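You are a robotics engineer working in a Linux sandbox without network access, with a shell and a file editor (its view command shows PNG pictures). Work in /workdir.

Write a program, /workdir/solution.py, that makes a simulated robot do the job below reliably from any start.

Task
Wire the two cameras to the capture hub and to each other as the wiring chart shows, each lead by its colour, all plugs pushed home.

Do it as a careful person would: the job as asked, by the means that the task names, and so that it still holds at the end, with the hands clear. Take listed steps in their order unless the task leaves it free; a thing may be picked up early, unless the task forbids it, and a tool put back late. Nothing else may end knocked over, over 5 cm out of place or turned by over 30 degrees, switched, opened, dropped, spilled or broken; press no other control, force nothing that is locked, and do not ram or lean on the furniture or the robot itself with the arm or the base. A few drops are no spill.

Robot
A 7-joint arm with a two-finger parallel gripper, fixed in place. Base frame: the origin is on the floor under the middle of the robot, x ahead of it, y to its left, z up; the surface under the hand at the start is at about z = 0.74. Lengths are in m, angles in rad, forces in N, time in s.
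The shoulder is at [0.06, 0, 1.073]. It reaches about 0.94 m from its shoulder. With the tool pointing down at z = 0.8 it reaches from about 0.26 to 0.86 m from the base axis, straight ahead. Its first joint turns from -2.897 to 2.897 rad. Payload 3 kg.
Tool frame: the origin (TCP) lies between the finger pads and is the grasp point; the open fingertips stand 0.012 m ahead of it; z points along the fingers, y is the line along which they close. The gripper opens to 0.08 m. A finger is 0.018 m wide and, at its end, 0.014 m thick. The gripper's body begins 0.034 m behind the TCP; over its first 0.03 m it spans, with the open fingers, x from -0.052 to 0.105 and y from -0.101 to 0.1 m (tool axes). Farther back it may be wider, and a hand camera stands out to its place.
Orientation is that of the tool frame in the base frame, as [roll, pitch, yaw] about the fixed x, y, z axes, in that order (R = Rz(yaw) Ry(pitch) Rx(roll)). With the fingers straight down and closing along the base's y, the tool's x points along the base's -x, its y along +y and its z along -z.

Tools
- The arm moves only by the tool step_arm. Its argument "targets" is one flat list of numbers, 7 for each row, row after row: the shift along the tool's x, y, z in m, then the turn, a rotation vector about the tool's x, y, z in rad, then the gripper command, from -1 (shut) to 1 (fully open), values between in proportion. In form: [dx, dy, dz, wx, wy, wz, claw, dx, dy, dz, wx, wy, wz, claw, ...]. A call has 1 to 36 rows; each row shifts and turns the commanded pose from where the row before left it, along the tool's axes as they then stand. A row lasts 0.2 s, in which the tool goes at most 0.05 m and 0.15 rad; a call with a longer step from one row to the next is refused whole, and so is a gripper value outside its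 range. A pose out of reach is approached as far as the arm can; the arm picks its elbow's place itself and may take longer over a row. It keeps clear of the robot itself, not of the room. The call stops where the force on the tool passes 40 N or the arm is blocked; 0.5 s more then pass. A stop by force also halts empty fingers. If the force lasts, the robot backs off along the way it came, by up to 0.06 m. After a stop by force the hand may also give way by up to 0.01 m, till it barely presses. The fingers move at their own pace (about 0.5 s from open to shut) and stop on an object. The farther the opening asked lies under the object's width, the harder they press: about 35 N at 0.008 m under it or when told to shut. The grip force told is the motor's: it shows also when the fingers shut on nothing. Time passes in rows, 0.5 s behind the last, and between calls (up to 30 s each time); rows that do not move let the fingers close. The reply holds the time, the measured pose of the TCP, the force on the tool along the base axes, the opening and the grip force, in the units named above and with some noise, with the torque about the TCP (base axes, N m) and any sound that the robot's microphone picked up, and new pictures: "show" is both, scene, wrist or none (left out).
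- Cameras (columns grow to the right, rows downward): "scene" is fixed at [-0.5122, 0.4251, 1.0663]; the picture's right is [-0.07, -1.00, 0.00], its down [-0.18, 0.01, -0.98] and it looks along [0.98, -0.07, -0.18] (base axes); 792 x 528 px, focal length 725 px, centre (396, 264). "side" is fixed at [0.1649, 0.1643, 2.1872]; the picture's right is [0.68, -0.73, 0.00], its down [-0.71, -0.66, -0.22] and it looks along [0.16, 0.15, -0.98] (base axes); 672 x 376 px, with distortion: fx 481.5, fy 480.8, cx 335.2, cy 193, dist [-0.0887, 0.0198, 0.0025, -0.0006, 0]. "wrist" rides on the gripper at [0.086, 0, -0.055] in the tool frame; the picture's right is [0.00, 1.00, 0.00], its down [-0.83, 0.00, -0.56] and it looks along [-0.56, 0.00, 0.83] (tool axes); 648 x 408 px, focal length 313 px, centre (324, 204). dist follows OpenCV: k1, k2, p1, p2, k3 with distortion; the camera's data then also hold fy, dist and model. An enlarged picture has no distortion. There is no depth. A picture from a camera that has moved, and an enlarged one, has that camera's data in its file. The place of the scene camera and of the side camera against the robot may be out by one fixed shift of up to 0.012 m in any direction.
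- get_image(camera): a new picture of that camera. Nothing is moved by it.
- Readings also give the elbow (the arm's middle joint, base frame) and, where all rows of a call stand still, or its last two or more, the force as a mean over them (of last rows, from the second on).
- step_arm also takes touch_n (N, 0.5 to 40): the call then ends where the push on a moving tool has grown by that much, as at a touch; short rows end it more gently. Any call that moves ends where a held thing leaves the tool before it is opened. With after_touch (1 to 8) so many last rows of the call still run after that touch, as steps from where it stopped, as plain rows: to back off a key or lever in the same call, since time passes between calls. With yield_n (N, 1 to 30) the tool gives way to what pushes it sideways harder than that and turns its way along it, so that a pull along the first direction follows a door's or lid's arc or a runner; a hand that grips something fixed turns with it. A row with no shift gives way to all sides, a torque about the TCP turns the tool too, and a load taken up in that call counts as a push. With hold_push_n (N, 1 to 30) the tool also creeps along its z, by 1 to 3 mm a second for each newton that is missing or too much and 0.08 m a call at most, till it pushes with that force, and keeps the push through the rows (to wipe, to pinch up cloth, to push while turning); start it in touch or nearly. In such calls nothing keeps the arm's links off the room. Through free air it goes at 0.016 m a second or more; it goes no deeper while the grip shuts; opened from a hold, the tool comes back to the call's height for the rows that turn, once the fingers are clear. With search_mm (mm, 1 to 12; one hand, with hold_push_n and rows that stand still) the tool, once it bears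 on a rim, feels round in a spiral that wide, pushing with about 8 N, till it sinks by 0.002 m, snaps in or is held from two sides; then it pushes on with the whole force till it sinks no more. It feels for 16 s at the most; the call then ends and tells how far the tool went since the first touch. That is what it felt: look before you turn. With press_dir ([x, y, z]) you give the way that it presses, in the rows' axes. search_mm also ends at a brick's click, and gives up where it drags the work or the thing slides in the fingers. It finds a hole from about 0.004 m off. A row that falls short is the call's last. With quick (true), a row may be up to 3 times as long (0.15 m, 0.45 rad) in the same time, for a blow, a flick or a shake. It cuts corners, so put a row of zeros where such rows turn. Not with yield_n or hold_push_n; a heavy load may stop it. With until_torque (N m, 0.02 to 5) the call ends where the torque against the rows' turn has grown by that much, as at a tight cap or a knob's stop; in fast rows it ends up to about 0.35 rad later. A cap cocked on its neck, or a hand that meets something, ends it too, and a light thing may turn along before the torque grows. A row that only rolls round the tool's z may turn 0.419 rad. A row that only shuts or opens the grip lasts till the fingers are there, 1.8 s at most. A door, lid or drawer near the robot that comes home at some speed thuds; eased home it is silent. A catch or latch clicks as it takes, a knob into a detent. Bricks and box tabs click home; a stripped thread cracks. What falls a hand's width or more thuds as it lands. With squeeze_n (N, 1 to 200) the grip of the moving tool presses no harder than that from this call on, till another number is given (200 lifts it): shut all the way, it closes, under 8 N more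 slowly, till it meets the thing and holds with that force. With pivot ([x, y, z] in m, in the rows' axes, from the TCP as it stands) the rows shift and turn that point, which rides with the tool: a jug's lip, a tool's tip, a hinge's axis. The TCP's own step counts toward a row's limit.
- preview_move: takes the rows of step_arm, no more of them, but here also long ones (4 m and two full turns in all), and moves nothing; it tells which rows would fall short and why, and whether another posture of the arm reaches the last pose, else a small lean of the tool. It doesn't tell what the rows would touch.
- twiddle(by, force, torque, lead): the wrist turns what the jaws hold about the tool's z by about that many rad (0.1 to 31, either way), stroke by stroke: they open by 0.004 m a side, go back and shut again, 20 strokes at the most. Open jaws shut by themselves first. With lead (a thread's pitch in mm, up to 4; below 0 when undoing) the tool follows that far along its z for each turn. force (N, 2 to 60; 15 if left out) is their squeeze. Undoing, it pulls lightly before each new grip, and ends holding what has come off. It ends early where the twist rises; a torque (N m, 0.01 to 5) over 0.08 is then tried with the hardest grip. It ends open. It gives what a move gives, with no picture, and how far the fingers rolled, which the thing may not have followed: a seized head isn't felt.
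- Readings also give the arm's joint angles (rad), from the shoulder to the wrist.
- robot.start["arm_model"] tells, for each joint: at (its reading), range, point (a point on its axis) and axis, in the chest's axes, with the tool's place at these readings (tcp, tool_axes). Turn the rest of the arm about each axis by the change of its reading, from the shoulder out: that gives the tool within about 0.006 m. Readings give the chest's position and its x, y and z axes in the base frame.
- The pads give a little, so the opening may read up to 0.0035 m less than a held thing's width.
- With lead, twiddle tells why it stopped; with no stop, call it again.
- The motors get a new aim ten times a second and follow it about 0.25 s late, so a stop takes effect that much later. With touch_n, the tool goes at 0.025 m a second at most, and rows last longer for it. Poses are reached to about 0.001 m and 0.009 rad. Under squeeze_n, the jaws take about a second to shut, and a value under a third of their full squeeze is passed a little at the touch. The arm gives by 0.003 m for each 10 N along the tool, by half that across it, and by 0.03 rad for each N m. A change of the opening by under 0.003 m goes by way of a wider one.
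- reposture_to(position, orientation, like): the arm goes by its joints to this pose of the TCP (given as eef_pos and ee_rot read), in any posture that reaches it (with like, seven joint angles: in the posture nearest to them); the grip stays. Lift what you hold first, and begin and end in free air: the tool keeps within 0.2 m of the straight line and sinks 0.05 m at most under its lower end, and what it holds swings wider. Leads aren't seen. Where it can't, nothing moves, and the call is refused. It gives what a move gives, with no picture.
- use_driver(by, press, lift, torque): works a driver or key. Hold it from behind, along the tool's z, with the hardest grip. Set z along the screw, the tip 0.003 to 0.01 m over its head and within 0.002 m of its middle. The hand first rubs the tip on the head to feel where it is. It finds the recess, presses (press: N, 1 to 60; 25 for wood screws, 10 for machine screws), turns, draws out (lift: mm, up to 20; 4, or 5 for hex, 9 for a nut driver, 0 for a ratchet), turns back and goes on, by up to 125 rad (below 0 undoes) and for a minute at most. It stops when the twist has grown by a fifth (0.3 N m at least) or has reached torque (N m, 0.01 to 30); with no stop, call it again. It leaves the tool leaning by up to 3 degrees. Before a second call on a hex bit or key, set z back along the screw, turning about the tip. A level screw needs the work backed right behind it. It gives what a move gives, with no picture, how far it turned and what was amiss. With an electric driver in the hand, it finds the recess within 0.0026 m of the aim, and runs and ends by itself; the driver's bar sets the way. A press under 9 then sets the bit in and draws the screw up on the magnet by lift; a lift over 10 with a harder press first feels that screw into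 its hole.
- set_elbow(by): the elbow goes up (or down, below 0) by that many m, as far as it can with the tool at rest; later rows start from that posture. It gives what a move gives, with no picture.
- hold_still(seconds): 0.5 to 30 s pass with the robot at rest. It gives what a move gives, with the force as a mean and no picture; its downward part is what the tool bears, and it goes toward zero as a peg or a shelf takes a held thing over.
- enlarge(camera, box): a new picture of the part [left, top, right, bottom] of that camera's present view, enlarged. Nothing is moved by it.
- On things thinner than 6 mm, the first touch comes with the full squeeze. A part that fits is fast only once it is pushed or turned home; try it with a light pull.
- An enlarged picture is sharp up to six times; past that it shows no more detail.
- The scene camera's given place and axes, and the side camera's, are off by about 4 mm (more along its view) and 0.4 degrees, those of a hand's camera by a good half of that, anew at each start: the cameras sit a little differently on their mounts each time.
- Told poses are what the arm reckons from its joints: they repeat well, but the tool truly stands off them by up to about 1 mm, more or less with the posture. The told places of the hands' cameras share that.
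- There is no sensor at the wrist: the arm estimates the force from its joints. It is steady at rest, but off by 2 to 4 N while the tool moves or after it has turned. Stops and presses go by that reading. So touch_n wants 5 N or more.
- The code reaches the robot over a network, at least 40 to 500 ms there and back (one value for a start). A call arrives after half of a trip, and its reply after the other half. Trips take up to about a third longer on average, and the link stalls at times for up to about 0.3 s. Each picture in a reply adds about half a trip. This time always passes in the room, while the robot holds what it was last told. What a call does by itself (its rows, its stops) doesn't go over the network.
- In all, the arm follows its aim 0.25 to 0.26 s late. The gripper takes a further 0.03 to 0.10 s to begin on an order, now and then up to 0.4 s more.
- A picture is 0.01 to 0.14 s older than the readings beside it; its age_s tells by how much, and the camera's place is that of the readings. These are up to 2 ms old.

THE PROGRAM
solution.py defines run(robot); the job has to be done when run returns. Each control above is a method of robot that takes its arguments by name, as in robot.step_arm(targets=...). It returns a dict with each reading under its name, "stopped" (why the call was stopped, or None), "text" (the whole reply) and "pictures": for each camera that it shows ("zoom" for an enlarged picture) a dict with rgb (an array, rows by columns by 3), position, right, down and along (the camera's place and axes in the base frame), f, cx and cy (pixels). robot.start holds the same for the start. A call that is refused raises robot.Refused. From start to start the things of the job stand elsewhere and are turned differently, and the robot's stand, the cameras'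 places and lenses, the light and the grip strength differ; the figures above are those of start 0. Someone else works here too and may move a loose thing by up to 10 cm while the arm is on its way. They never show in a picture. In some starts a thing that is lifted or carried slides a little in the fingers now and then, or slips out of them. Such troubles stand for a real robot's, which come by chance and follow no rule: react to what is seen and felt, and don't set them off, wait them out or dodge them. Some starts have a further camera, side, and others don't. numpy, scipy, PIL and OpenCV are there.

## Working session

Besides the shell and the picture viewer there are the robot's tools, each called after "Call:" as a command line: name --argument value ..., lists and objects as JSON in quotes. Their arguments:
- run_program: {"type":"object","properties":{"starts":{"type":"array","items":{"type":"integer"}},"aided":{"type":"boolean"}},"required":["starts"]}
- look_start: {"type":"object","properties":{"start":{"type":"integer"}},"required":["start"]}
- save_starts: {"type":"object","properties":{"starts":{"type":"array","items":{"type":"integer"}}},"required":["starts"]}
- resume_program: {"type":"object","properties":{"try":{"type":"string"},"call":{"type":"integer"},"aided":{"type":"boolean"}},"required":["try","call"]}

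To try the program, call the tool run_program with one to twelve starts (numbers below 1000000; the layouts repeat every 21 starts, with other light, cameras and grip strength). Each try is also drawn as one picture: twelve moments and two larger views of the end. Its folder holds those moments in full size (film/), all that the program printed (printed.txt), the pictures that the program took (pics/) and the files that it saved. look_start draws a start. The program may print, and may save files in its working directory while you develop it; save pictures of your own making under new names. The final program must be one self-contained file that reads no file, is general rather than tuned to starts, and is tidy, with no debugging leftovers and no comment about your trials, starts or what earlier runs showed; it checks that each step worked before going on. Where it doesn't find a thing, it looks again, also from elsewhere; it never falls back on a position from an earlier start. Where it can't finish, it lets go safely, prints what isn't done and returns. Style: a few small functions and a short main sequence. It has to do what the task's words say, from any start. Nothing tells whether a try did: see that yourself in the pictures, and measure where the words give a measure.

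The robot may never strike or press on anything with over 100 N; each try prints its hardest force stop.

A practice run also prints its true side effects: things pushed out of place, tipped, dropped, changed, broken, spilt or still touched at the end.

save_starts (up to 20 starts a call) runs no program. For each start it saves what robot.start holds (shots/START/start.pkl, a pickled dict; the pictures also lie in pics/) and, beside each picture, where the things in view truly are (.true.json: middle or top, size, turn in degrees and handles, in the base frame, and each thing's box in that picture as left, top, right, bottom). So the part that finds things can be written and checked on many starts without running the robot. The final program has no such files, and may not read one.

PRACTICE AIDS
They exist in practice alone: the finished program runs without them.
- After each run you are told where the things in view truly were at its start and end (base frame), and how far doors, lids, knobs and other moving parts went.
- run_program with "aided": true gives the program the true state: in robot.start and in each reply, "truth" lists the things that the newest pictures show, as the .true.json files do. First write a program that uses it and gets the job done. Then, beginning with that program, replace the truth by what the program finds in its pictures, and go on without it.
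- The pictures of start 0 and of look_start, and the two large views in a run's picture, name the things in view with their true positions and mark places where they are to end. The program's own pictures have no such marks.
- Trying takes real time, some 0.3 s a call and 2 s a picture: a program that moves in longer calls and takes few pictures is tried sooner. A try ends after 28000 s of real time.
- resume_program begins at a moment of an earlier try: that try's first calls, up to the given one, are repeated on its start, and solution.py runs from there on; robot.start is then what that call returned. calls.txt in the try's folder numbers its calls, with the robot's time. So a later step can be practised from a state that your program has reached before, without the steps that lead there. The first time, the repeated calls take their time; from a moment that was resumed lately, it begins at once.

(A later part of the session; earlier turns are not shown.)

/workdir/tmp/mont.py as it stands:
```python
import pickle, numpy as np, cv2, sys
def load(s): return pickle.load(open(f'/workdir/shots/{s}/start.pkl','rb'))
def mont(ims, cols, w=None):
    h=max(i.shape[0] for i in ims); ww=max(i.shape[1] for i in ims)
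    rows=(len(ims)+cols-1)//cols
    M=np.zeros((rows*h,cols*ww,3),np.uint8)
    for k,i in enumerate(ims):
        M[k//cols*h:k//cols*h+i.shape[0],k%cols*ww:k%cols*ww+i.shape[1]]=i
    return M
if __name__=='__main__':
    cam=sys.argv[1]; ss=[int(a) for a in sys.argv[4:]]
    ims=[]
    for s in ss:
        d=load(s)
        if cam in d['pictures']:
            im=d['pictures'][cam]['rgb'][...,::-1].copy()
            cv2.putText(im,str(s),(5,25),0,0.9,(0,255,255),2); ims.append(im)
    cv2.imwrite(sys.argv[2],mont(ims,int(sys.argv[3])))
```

View /workdir/tmp/a.png

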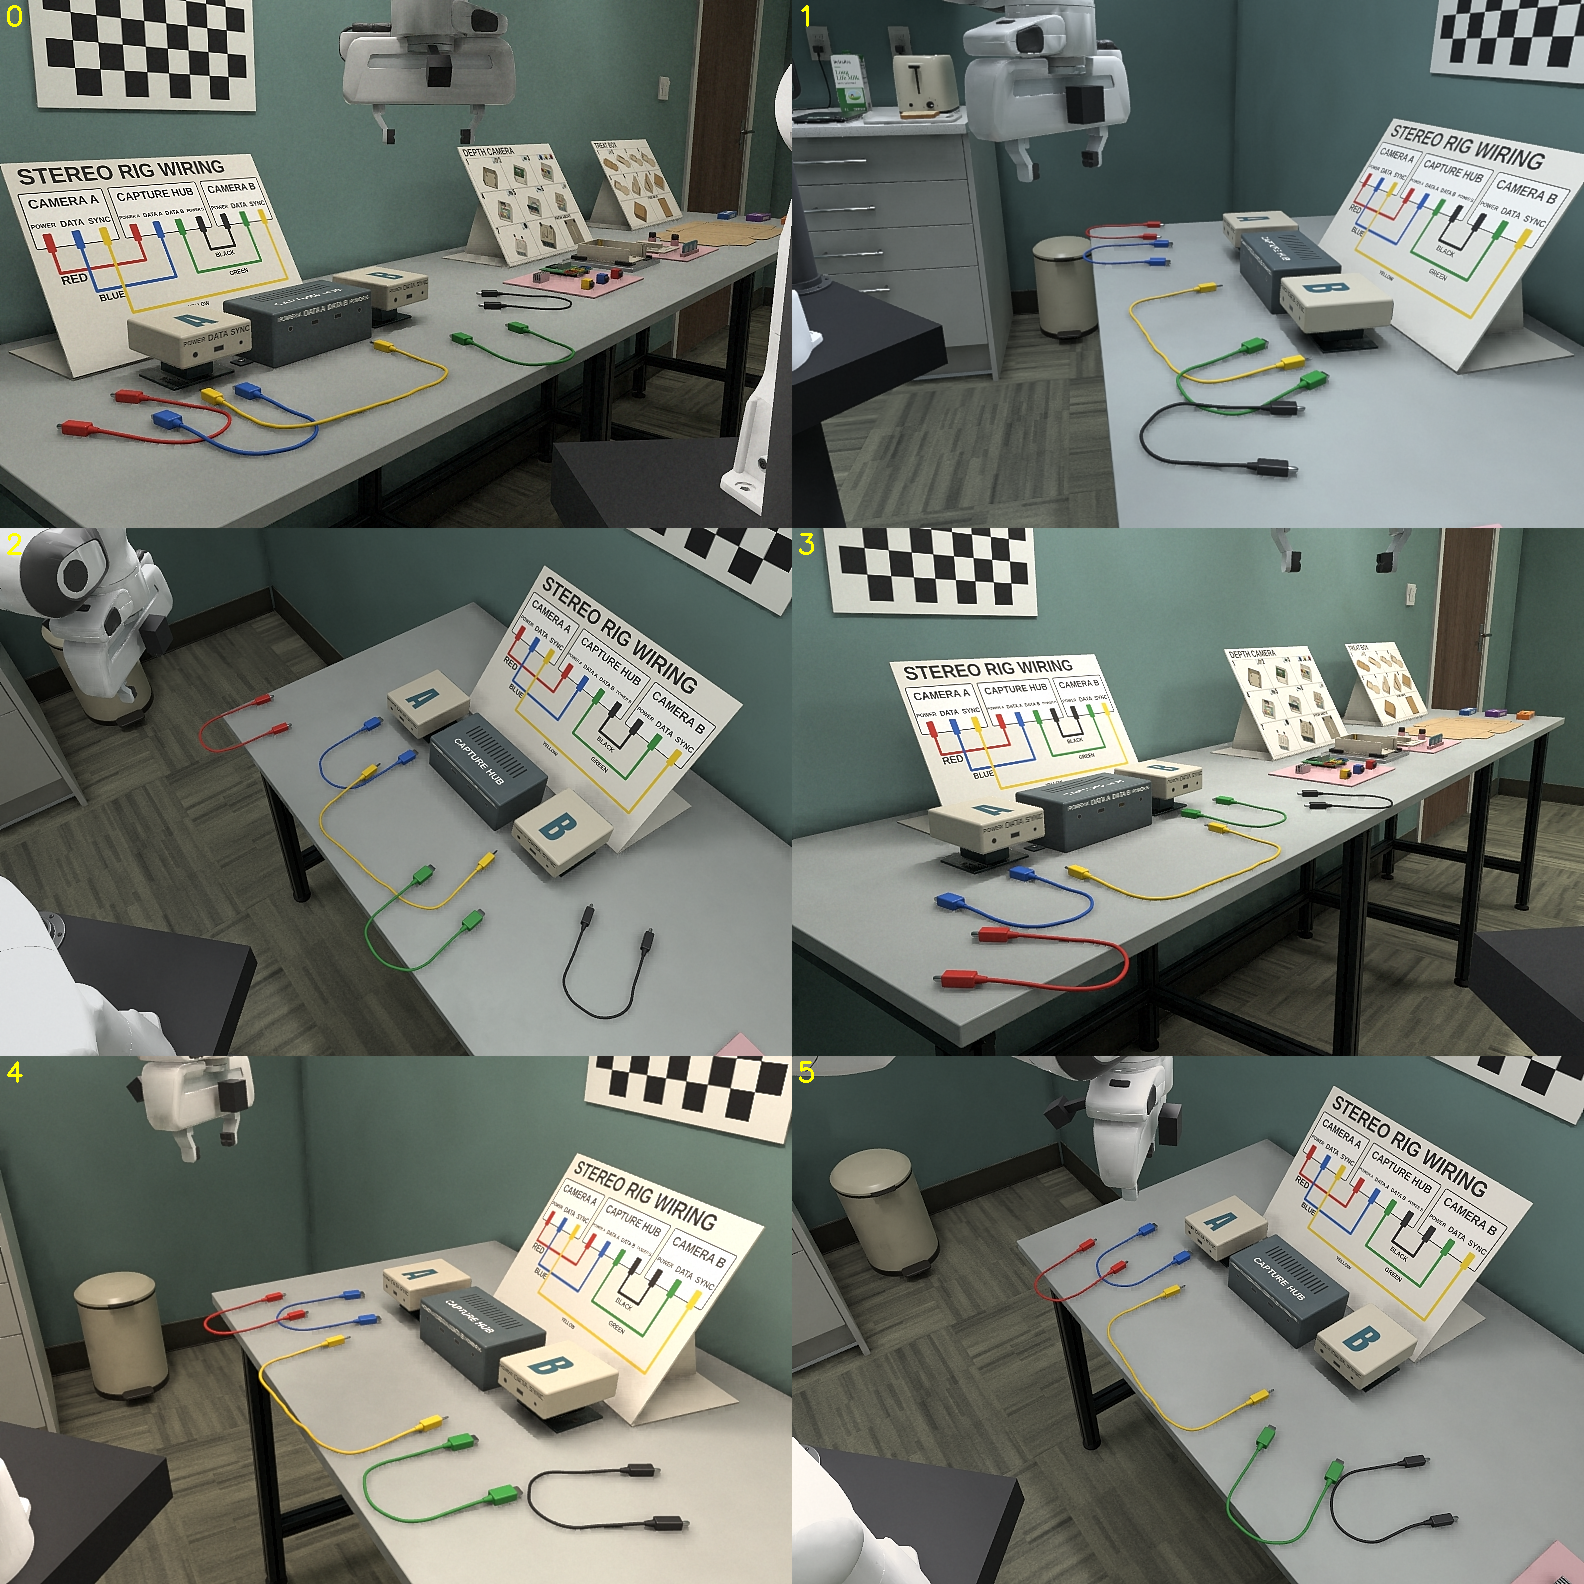

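View /workdir/tmp/b.png

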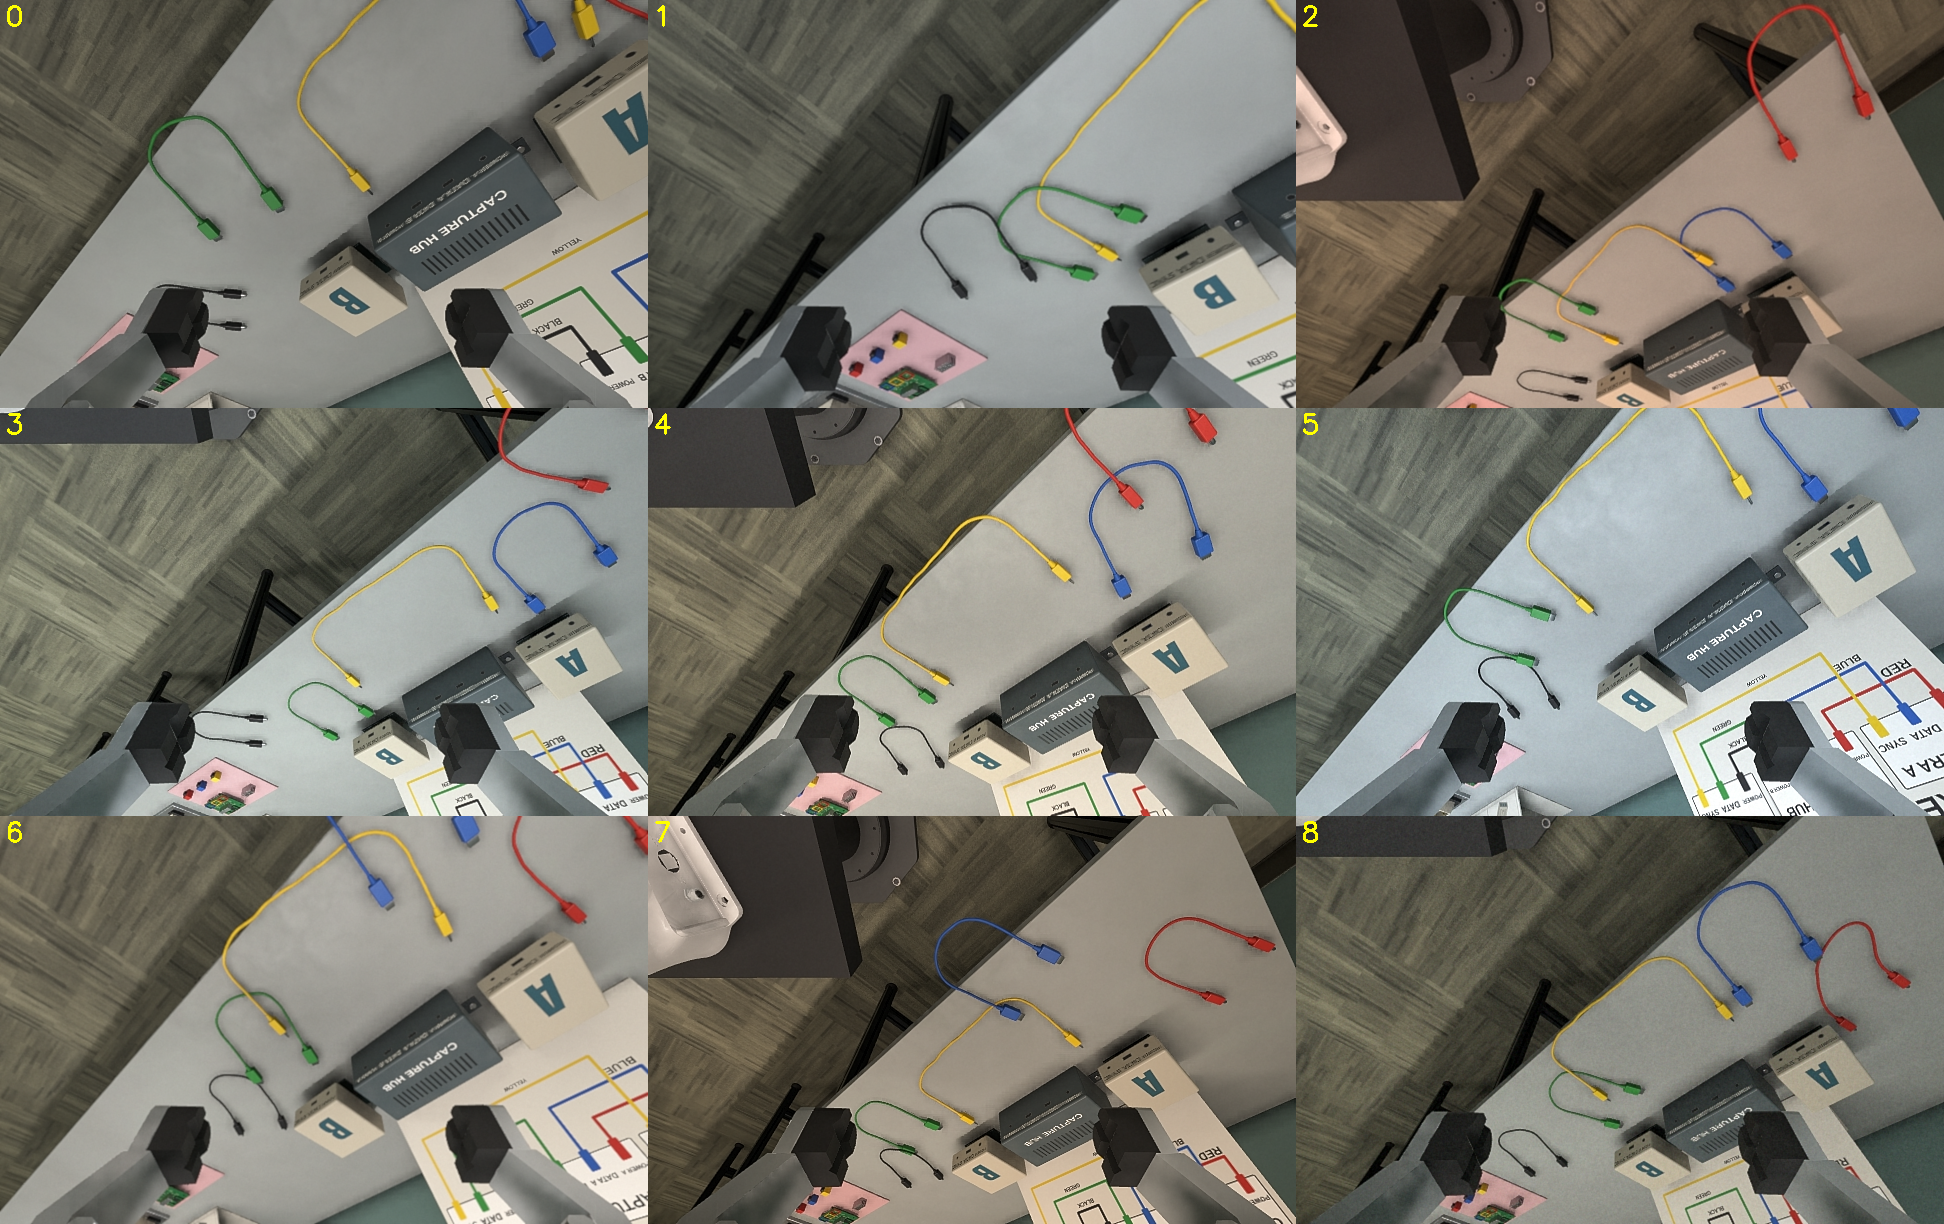

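```bash
cd /workdir; python3 tmp/mont.py scene tmp/a.png 3 6 7 8 9 10 11 12 13 14
python3 tmp/mont.py scene tmp/b.png 3 15 16 17 18 19 20 21 22 23
python3 tmp/mont.py side tmp/c.png 3 0 1 2 3 4 5 6 7 8 9 10 11 12 13 14
python3 - <<'E'
import json,glob
for s in range(42):
    th={}
    for f in glob.glob(f'/workdir/shots/{s}/pics/*.true.json'):
        for t in json.load(open(f))['things']:
            th[(t['name'],tuple(t['centre']))]=t
    if not th: continue
    print(s,' | '.join(f"{k[0][:3]} {k[1][0]:.3f},{k[1][1]:.3f},{k[1][2]:.3f} y{t.get('yaw')} t{t.get('tilt')}" for k,t in sorted(th.items()) if 'lead' not in k[0]))
E
```

```text
0 bla 0.707,0.166,0.746 y-8.0 t90 | bla 0.798,0.153,0.746 y-8.0 t90 | blu 0.238,0.613,0.746 y-44.0 t88 | blu 0.319,0.538,0.746 y-46.0 t90 | gre 0.512,0.251,0.746 y-61.0 t90 | gre 0.565,0.155,0.746 y-61.0 t90 | red 0.223,0.702,0.746 y-18.0 t90 | red 0.311,0.674,0.746 y-18.0 t90 | yel 0.306,0.579,0.746 y-50.0 t90 | yel 0.486,0.370,0.746 y-49.0 t90
1 bla 0.676,0.298,0.746 y-57.0 t89 | bla 0.713,0.200,0.746 y-63.0 t90 | blu 0.201,0.700,0.746 y-57.0 t90 | blu 0.262,0.608,0.746 y-57.0 t90 | gre 0.576,0.411,0.746 y-19.0 t90 | gre 0.679,0.373,0.746 y-19.0 t90 | red 0.102,0.803,0.746 y-57.0 t90 | red 0.152,0.725,0.746 y-57.0 t90 | yel 0.411,0.553,0.746 y-34.0 t90 | yel 0.641,0.401,0.746 y-33.0 t90
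2 bla 0.663,0.351,0.746 y-17.0 t90 | bla 0.751,0.325,0.746 y-17.0 t90 | blu 0.252,0.701,0.746 y-42.0 t90 | blu 0.334,0.627,0.746 y-42.0 t90 | gre 0.401,0.380,0.746 y-37.0 t89 | gre 0.488,0.313,0.746 y-37.0 t90 | red 0.021,0.730,0.746 y-51.0 t90 | red 0.078,0.658,0.746 y-51.0 t90 | yel 0.273,0.582,0.746 y-34.0 t89 | yel 0.501,0.427,0.746 y-34.0 t90
3 bla 0.682,0.224,0.746 y-8.0 t90 | bla 0.773,0.212,0.746 y-8.0 t90 | blu 0.307,0.778,0.746 y-40.0 t90 | blu 0.391,0.707,0.746 y-40.0 t90 | gre 0.656,0.455,0.746 y-41.0 t90 | gre 0.739,0.383,0.746 y-41.0 t90 | red 0.120,0.730,0.746 y-10.0 t90 | red 0.210,0.714,0.746 y-10.0 t90 | yel 0.389,0.637,0.746 y-50.0 t90 | yel 0.567,0.426,0.746 y-50.0 t90
4 bla 0.728,0.365,0.746 y-72.0 t90 | bla 0.757,0.278,0.746 y-72.0 t90 | blu 0.210,0.743,0.746 y-55.0 t90 | blu 0.273,0.653,0.746 y-55.0 t90 | gre 0.507,0.354,0.746 y-51.0 t90 | gre 0.577,0.268,0.746 y-51.0 t90 | red 0.076,0.689,0.746 y-39.0 t90 | red 0.148,0.631,0.746 y-39.0 t89 | yel 0.251,0.564,0.746 y-40.0 t90 | yel 0.462,0.385,0.746 y-40.0 t90
5 bla 0.724,0.335,0.746 y-71.0 t90 | bla 0.754,0.248,0.746 y-71.0 t90 | blu 0.232,0.788,0.746 y-41.0 t90 | blu 0.315,0.716,0.746 y-40.0 t90 | gre 0.508,0.339,0.746 y-23.0 t90 | gre 0.610,0.297,0.746 y-22.0 t90 | red 0.127,0.722,0.746 y-35.0 t90 | red 0.202,0.669,0.746 y-35.0 t89 | yel 0.315,0.624,0.746 y-50.0 t90 | yel 0.493,0.414,0.746 y-50.0 t90
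6 bla 0.782,0.256,0.746 y-78.0 t90 | bla 0.802,0.166,0.746 y-78.0 t90 | blu 0.279,0.492,0.746 y-51.0 t90 | blu 0.348,0.407,0.747 y-51.0 t88 | gre 0.606,0.315,0.746 y-65.0 t90 | gre 0.652,0.215,0.746 y-65.0 t90 | red 0.296,0.704,0.746 y-33.0 t90 | red 0.373,0.654,0.746 y-33.0 t90 | yel 0.389,0.493,0.746 y-55.0 t90 | yel 0.547,0.267,0.746 y-55.0 t88
7 bla 0.699,0.317,0.746 y-65.0 t90 | bla 0.737,0.233,0.746 y-65.0 t90 | blu 0.123,0.509,0.746 y-26.0 t90 | blu 0.222,0.461,0.746 y-26.0 t90 | gre 0.504,0.314,0.746 y-34.0 t90 | gre 0.595,0.253,0.746 y-34.0 t90 | red 0.109,0.806,0.746 y-18.0 t90 | red 0.196,0.777,0.746 y-18.0 t90 | yel 0.279,0.573,0.746 y-41.0 t90 | yel 0.486,0.391,0.746 y-41.0 t90
8 bla 0.796,0.234,0.746 y-63.0 t90 | bla 0.838,0.153,0.746 y-63.0 t90 | blu 0.277,0.636,0.746 y-47.0 t90 | blu 0.352,0.556,0.746 y-47.0 t90 | gre 0.555,0.392,0.746 y-21.0 t90 | gre 0.658,0.352,0.746 y-21.0 t90 | red 0.326,0.784,0.746 y-30.0 t90 | red 0.406,0.738,0.746 y-30.0 t90 | yel 0.381,0.535,0.746 y-47.0 t90 | yel 0.570,0.333,0.746 y-48.0 t88
9 bla 0.689,0.276,0.746 y-8.0 t90 | bla 0.781,0.264,0.746 y-8.0 t90 | blu 0.189,0.700,0.746 y-12.0 t90 | blu 0.297,0.677,0.746 y-12.0 t90 | gre 0.460,0.306,0.746 y-18.0 t90 | gre 0.565,0.273,0.746 y-18.0 t90 | red 0.111,0.681,0.746 y-38.0 t90 | red 0.183,0.624,0.746 y-38.0 t90 | yel 0.293,0.610,0.746 y-41.0 t90 | yel 0.502,0.430,0.746 y-41.0 t90
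10 bla 0.668,0.419,0.746 y-28.0 t90 | bla 0.749,0.376,0.746 y-28.0 t90 | blu 0.277,0.714,0.746 y-55.0 t90 | blu 0.338,0.623,0.746 y-57.0 t90 | gre 0.446,0.455,0.746 y-43.0 t88 | gre 0.527,0.381,0.746 y-43.0 t90 | red 0.061,0.701,0.746 y-13.0 t90 | red 0.150,0.680,0.746 y-13.0 t90 | yel 0.314,0.692,0.746 y-44.0 t90 | yel 0.511,0.498,0.746 y-44.0 t90
11 bla 0.797,0.301,0.746 y-52.0 t90 | bla 0.854,0.229,0.746 y-52.0 t90 | blu 0.356,0.531,0.746 y-30.0 t89 | blu 0.451,0.476,0.746 y-29.0 t90 | gre 0.623,0.271,0.746 y-24.0 t90 | gre 0.724,0.226,0.746 y-24.0 t90 | red 0.382,0.784,0.746 y-66.0 t90 | red 0.420,0.700,0.746 y-66.0 t90 | yel 0.385,0.601,0.746 y-42.0 t90 | yel 0.590,0.416,0.746 y-42.0 t90
12 bla 0.801,0.251,0.746 y-63.0 t90 | bla 0.843,0.169,0.746 y-63.0 t90 | blu 0.345,0.716,0.746 y-30.0 t90 | blu 0.440,0.660,0.746 y-30.0 t90 | gre 0.498,0.372,0.746 y-29.0 t90 | gre 0.595,0.319,0.746 y-29.0 t90 | red 0.156,0.696,0.746 y-11.0 t90 | red 0.246,0.678,0.746 y-11.0 t90 | yel 0.348,0.646,0.746 y-42.0 t89 | yel 0.553,0.460,0.746 y-42.0 t90
13 bla 0.732,0.174,0.746 y-37.0 t90 | bla 0.806,0.119,0.746 y-37.0 t90 | blu 0.298,0.514,0.746 y-44.0 t90 | blu 0.378,0.438,0.746 y-44.0 t89 | gre 0.585,0.301,0.746 y-40.0 t90 | gre 0.669,0.231,0.746 y-39.0 t90 | red 0.235,0.757,0.746 y-10.0 t90 | red 0.326,0.740,0.746 y-10.0 t90 | yel 0.400,0.573,0.746 y-51.0 t90 | yel 0.573,0.358,0.746 y-51.0 t90
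14 bla 0.712,0.294,0.746 y-81.0 t90 | bla 0.727,0.204,0.746 y-81.0 t90 | blu 0.200,0.559,0.746 y-42.0 t90 | blu 0.275,0.466,0.747 y-47.0 t88 | gre 0.505,0.403,0.746 y-59.0 t90 | gre 0.561,0.309,0.746 y-59.0 t90 | red 0.186,0.805,0.746 y-21.0 t90 | red 0.272,0.771,0.746 y-21.0 t90 | yel 0.303,0.586,0.746 y-59.0 t90 | yel 0.443,0.348,0.746 y-59.0 t89
15 bla 0.684,0.165,0.746 y-43.0 t90 | bla 0.752,0.102,0.746 y-42.0 t90 | blu 0.298,0.588,0.746 y-59.0 t90 | blu 0.355,0.494,0.746 y-59.0 t90 | gre 0.528,0.253,0.746 y-50.0 t88 | gre 0.599,0.169,0.746 y-50.0 t90 | red 0.130,0.697,0.746 y-59.0 t90 | red 0.177,0.618,0.746 y-59.0 t90 | yel 0.435,0.447,0.746 y-40.0 t90 | yel 0.647,0.271,0.746 y-40.0 t90
16 bla 0.783,0.352,0.746 y-60.0 t90 | bla 0.830,0.272,0.746 y-60.0 t90 | blu 0.187,0.728,0.746 y-31.0 t90 | blu 0.282,0.672,0.746 y-31.0 t90 | gre 0.551,0.375,0.746 y-13.0 t90 | gre 0.658,0.350,0.746 y-13.0 t90 | red 0.138,0.733,0.746 y-48.0 t90 | red 0.200,0.664,0.746 y-47.0 t90 | yel 0.310,0.616,0.746 y-30.0 t90 | yel 0.550,0.480,0.746 y-30.0 t90
17 bla 0.654,0.147,0.746 y-14.0 t90 | bla 0.743,0.125,0.746 y-14.0 t90 | blu 0.326,0.752,0.746 y-68.0 t90 | blu 0.367,0.650,0.746 y-68.0 t90 | gre 0.722,0.323,0.746 y-26.0 t90 | gre 0.821,0.275,0.746 y-26.0 t90 | red 0.210,0.653,0.746 y-31.0 t90 | red 0.289,0.605,0.746 y-31.0 t90 | yel 0.349,0.504,0.746 y-33.0 t90 | yel 0.581,0.355,0.746 y-33.0 t90
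18 bla 0.549,0.134,0.746 y-36.0 t90 | bla 0.623,0.079,0.746 y-36.0 t90 | blu 0.196,0.756,0.746 y-61.0 t90 | blu 0.249,0.660,0.746 y-61.0 t90 | gre 0.540,0.280,0.746 y-10.0 t90 | gre 0.648,0.261,0.746 y-10.0 t90 | red 0.033,0.650,0.746 y-63.0 t90 | red 0.075,0.568,0.746 y-63.0 t90 | yel 0.250,0.484,0.746 y-32.0 t90 | yel 0.483,0.336,0.746 y-32.0 t90
19 bla 0.700,0.233,0.746 y-65.0 t90 | bla 0.738,0.150,0.746 y-65.0 t90 | blu 0.232,0.668,0.746 y-70.0 t90 | blu 0.268,0.564,0.746 y-71.0 t90 | gre 0.423,0.312,0.746 y-35.0 t90 | gre 0.513,0.248,0.746 y-35.0 t90 | red 0.104,0.574,0.746 y-47.0 t90 | red 0.169,0.506,0.746 y-46.0 t89 | yel 0.361,0.491,0.746 y-74.0 t90 | yel 0.428,0.222,0.746 y-74.0 t88
20 bla 0.680,0.180,0.746 y-46.0 t90 | bla 0.744,0.114,0.746 y-46.0 t90 | blu 0.252,0.518,0.746 y-47.0 t88 | blu 0.329,0.438,0.746 y-47.0 t89 | gre 0.549,0.355,0.746 y-56.0 t90 | gre 0.611,0.264,0.746 y-56.0 t90 | red 0.103,0.622,0.746 y-41.0 t90 | red 0.172,0.561,0.746 y-41.0 t90 | yel 0.251,0.654,0.746 y-53.0 t90 | yel 0.416,0.434,0.746 y-53.0 t90
21 bla 0.707,0.166,0.746 y-8.0 t90 | bla 0.798,0.153,0.746 y-8.0 t90 | blu 0.238,0.613,0.746 y-44.0 t88 | blu 0.319,0.538,0.746 y-46.0 t90 | gre 0.512,0.251,0.746 y-61.0 t90 | gre 0.565,0.155,0.746 y-61.0 t90 | red 0.223,0.702,0.746 y-18.0 t90 | red 0.311,0.674,0.746 y-18.0 t90 | yel 0.306,0.579,0.746 y-50.0 t90 | yel 0.486,0.370,0.746 y-49.0 t90
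22 bla 0.676,0.298,0.746 y-57.0 t89 | bla 0.713,0.200,0.746 y-63.0 t90 | blu 0.201,0.700,0.746 y-57.0 t90 | blu 0.262,0.608,0.746 y-57.0 t90 | gre 0.576,0.411,0.746 y-19.0 t90 | gre 0.679,0.373,0.746 y-19.0 t90 | red 0.102,0.803,0.746 y-57.0 t90 | red 0.152,0.725,0.746 y-57.0 t90 | yel 0.411,0.553,0.746 y-34.0 t90 | yel 0.641,0.401,0.746 y-33.0 t90
23 bla 0.663,0.351,0.746 y-17.0 t90 | bla 0.751,0.325,0.746 y-17.0 t90 | blu 0.252,0.701,0.746 y-42.0 t90 | blu 0.334,0.627,0.746 y-42.0 t90 | gre 0.401,0.380,0.746 y-37.0 t89 | gre 0.488,0.313,0.746 y-37.0 t90 | red 0.021,0.730,0.746 y-51.0 t90 | red 0.078,0.658,0.746 y-51.0 t90 | yel 0.273,0.582,0.746 y-34.0 t89 | yel 0.501,0.427,0.746 y-34.0 t90
24 bla 0.682,0.224,0.746 y-8.0 t90 | bla 0.773,0.212,0.746 y-8.0 t90 | blu 0.307,0.778,0.746 y-40.0 t90 | blu 0.391,0.707,0.746 y-40.0 t90 | gre 0.656,0.455,0.746 y-41.0 t90 | gre 0.739,0.383,0.746 y-41.0 t90 | red 0.120,0.730,0.746 y-10.0 t90 | red 0.210,0.714,0.746 y-10.0 t90 | yel 0.389,0.637,0.746 y-50.0 t90 | yel 0.567,0.426,0.746 y-50.0 t90
25 bla 0.728,0.365,0.746 y-72.0 t90 | bla 0.757,0.278,0.746 y-72.0 t90 | blu 0.210,0.743,0.746 y-55.0 t90 | blu 0.273,0.653,0.746 y-55.0 t90 | gre 0.507,0.354,0.746 y-51.0 t90 | gre 0.577,0.268,0.746 y-51.0 t90 | red 0.076,0.689,0.746 y-39.0 t90 | red 0.148,0.631,0.746 y-39.0 t89 | yel 0.251,0.564,0.746 y-40.0 t90 | yel 0.462,0.385,0.746 y-40.0 t90
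26 bla 0.724,0.335,0.746 y-71.0 t90 | bla 0.754,0.248,0.746 y-71.0 t90 | blu 0.232,0.788,0.746 y-41.0 t90 | blu 0.315,0.716,0.746 y-40.0 t90 | gre 0.508,0.339,0.746 y-23.0 t90 | gre 0.610,0.297,0.746 y-22.0 t90 | red 0.127,0.722,0.746 y-35.0 t90 | red 0.202,0.669,0.746 y-35.0 t89 | yel 0.315,0.624,0.746 y-50.0 t90 | yel 0.493,0.414,0.746 y-50.0 t90
27 bla 0.782,0.256,0.746 y-78.0 t90 | bla 0.802,0.166,0.746 y-78.0 t90 | blu 0.279,0.492,0.746 y-51.0 t90 | blu 0.348,0.407,0.747 y-51.0 t88 | gre 0.606,0.315,0.746 y-65.0 t90 | gre 0.652,0.215,0.746 y-65.0 t90 | red 0.296,0.704,0.746 y-33.0 t90 | red 0.373,0.654,0.746 y-33.0 t90 | yel 0.389,0.493,0.746 y-55.0 t90 | yel 0.547,0.267,0.746 y-55.0 t88
28 bla 0.699,0.317,0.746 y-65.0 t90 | bla 0.737,0.233,0.746 y-65.0 t90 | blu 0.123,0.509,0.746 y-26.0 t90 | blu 0.222,0.461,0.746 y-26.0 t90 | gre 0.504,0.314,0.746 y-34.0 t90 | gre 0.595,0.253,0.746 y-34.0 t90 | red 0.109,0.806,0.746 y-18.0 t90 | red 0.196,0.777,0.746 y-18.0 t90 | yel 0.279,0.573,0.746 y-41.0 t90 | yel 0.486,0.391,0.746 y-41.0 t90
29 bla 0.796,0.234,0.746 y-63.0 t90 | bla 0.838,0.153,0.746 y-63.0 t90 | blu 0.277,0.636,0.746 y-47.0 t90 | blu 0.352,0.556,0.746 y-47.0 t90 | gre 0.555,0.392,0.746 y-21.0 t90 | gre 0.658,0.352,0.746 y-21.0 t90 | red 0.326,0.784,0.746 y-30.0 t90 | red 0.406,0.738,0.746 y-30.0 t90 | yel 0.381,0.535,0.746 y-47.0 t90 | yel 0.570,0.333,0.746 y-48.0 t88
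30 bla 0.689,0.276,0.746 y-8.0 t90 | bla 0.781,0.264,0.746 y-8.0 t90 | blu 0.189,0.700,0.746 y-12.0 t90 | blu 0.297,0.677,0.746 y-12.0 t90 | gre 0.460,0.306,0.746 y-18.0 t90 | gre 0.565,0.273,0.746 y-18.0 t90 | red 0.111,0.681,0.746 y-38.0 t90 | red 0.183,0.624,0.746 y-38.0 t90 | yel 0.293,0.610,0.746 y-41.0 t90 | yel 0.502,0.430,0.746 y-41.0 t90
31 bla 0.668,0.419,0.746 y-28.0 t90 | bla 0.749,0.376,0.746 y-28.0 t90 | blu 0.277,0.714,0.746 y-55.0 t90 | blu 0.338,0.623,0.746 y-57.0 t90 | gre 0.446,0.455,0.746 y-43.0 t88 | gre 0.527,0.381,0.746 y-43.0 t90 | red 0.061,0.701,0.746 y-13.0 t90 | red 0.150,0.680,0.746 y-13.0 t90 | yel 0.314,0.692,0.746 y-44.0 t90 | yel 0.511,0.498,0.746 y-44.0 t90
32 bla 0.797,0.301,0.746 y-52.0 t90 | bla 0.854,0.229,0.746 y-52.0 t90 | blu 0.356,0.531,0.746 y-30.0 t89 | blu 0.451,0.476,0.746 y-29.0 t90 | gre 0.623,0.271,0.746 y-24.0 t90 | gre 0.724,0.226,0.746 y-24.0 t90 | red 0.382,0.784,0.746 y-66.0 t90 | red 0.420,0.700,0.746 y-66.0 t90 | yel 0.385,0.601,0.746 y-42.0 t90 | yel 0.590,0.416,0.746 y-42.0 t90
33 bla 0.801,0.251,0.746 y-63.0 t90 | bla 0.843,0.169,0.746 y-63.0 t90 | blu 0.345,0.716,0.746 y-30.0 t90 | blu 0.440,0.660,0.746 y-30.0 t90 | gre 0.498,0.372,0.746 y-29.0 t90 | gre 0.595,0.319,0.746 y-29.0 t90 | red 0.156,0.696,0.746 y-11.0 t90 | red 0.246,0.678,0.746 y-11.0 t90 | yel 0.348,0.646,0.746 y-42.0 t89 | yel 0.553,0.460,0.746 y-42.0 t90
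34 bla 0.732,0.174,0.746 y-37.0 t90 | bla 0.806,0.119,0.746 y-37.0 t90 | blu 0.298,0.514,0.746 y-44.0 t90 | blu 0.378,0.438,0.746 y-44.0 t89 | gre 0.585,0.301,0.746 y-40.0 t90 | gre 0.669,0.231,0.746 y-39.0 t90 | red 0.235,0.757,0.746 y-10.0 t90 | red 0.326,0.740,0.746 y-10.0 t90 | yel 0.400,0.573,0.746 y-51.0 t90 | yel 0.573,0.358,0.746 y-51.0 t90
35 bla 0.712,0.294,0.746 y-81.0 t90 | bla 0.727,0.204,0.746 y-81.0 t90 | blu 0.200,0.559,0.746 y-42.0 t90 | blu 0.275,0.466,0.747 y-47.0 t88 | gre 0.505,0.403,0.746 y-59.0 t90 | gre 0.561,0.309,0.746 y-59.0 t90 | red 0.186,0.805,0.746 y-21.0 t90 | red 0.272,0.771,0.746 y-21.0 t90 | yel 0.303,0.586,0.746 y-59.0 t90 | yel 0.443,0.348,0.746 y-59.0 t89
36 bla 0.684,0.165,0.746 y-43.0 t90 | bla 0.752,0.102,0.746 y-42.0 t90 | blu 0.298,0.588,0.746 y-59.0 t90 | blu 0.355,0.494,0.746 y-59.0 t90 | gre 0.528,0.253,0.746 y-50.0 t88 | gre 0.599,0.169,0.746 y-50.0 t90 | red 0.130,0.697,0.746 y-59.0 t90 | red 0.177,0.618,0.746 y-59.0 t90 | yel 0.435,0.447,0.746 y-40.0 t90 | yel 0.647,0.271,0.746 y-40.0 t90
37 bla 0.783,0.352,0.746 y-60.0 t90 | bla 0.830,0.272,0.746 y-60.0 t90 | blu 0.187,0.728,0.746 y-31.0 t90 | blu 0.282,0.672,0.746 y-31.0 t90 | gre 0.551,0.375,0.746 y-13.0 t90 | gre 0.658,0.350,0.746 y-13.0 t90 | red 0.138,0.733,0.746 y-48.0 t90 | red 0.200,0.664,0.746 y-47.0 t90 | yel 0.310,0.616,0.746 y-30.0 t90 | yel 0.550,0.480,0.746 y-30.0 t90
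38 bla 0.654,0.147,0.746 y-14.0 t90 | bla 0.743,0.125,0.746 y-14.0 t90 | blu 0.326,0.752,0.746 y-68.0 t90 | blu 0.367,0.650,0.746 y-68.0 t90 | gre 0.722,0.323,0.746 y-26.0 t90 | gre 0.821,0.275,0.746 y-26.0 t90 | red 0.210,0.653,0.746 y-31.0 t90 | red 0.289,0.605,0.746 y-31.0 t90 | yel 0.349,0.504,0.746 y-33.0 t90 | yel 0.581,0.355,0.746 y-33.0 t90
39 bla 0.549,0.134,0.746 y-36.0 t90 | bla 0.623,0.079,0.746 y-36.0 t90 | blu 0.196,0.756,0.746 y-61.0 t90 | blu 0.249,0.660,0.746 y-61.0 t90 | gre 0.540,0.280,0.746 y-10.0 t90 | gre 0.648,0.261,0.746 y-10.0 t90 | red 0.033,0.650,0.746 y-63.0 t90 | red 0.075,0.568,0.746 y-63.0 t90 | yel 0.250,0.484,0.746 y-32.0 t90 | yel 0.483,0.336,0.746 y-32.0 t90
```

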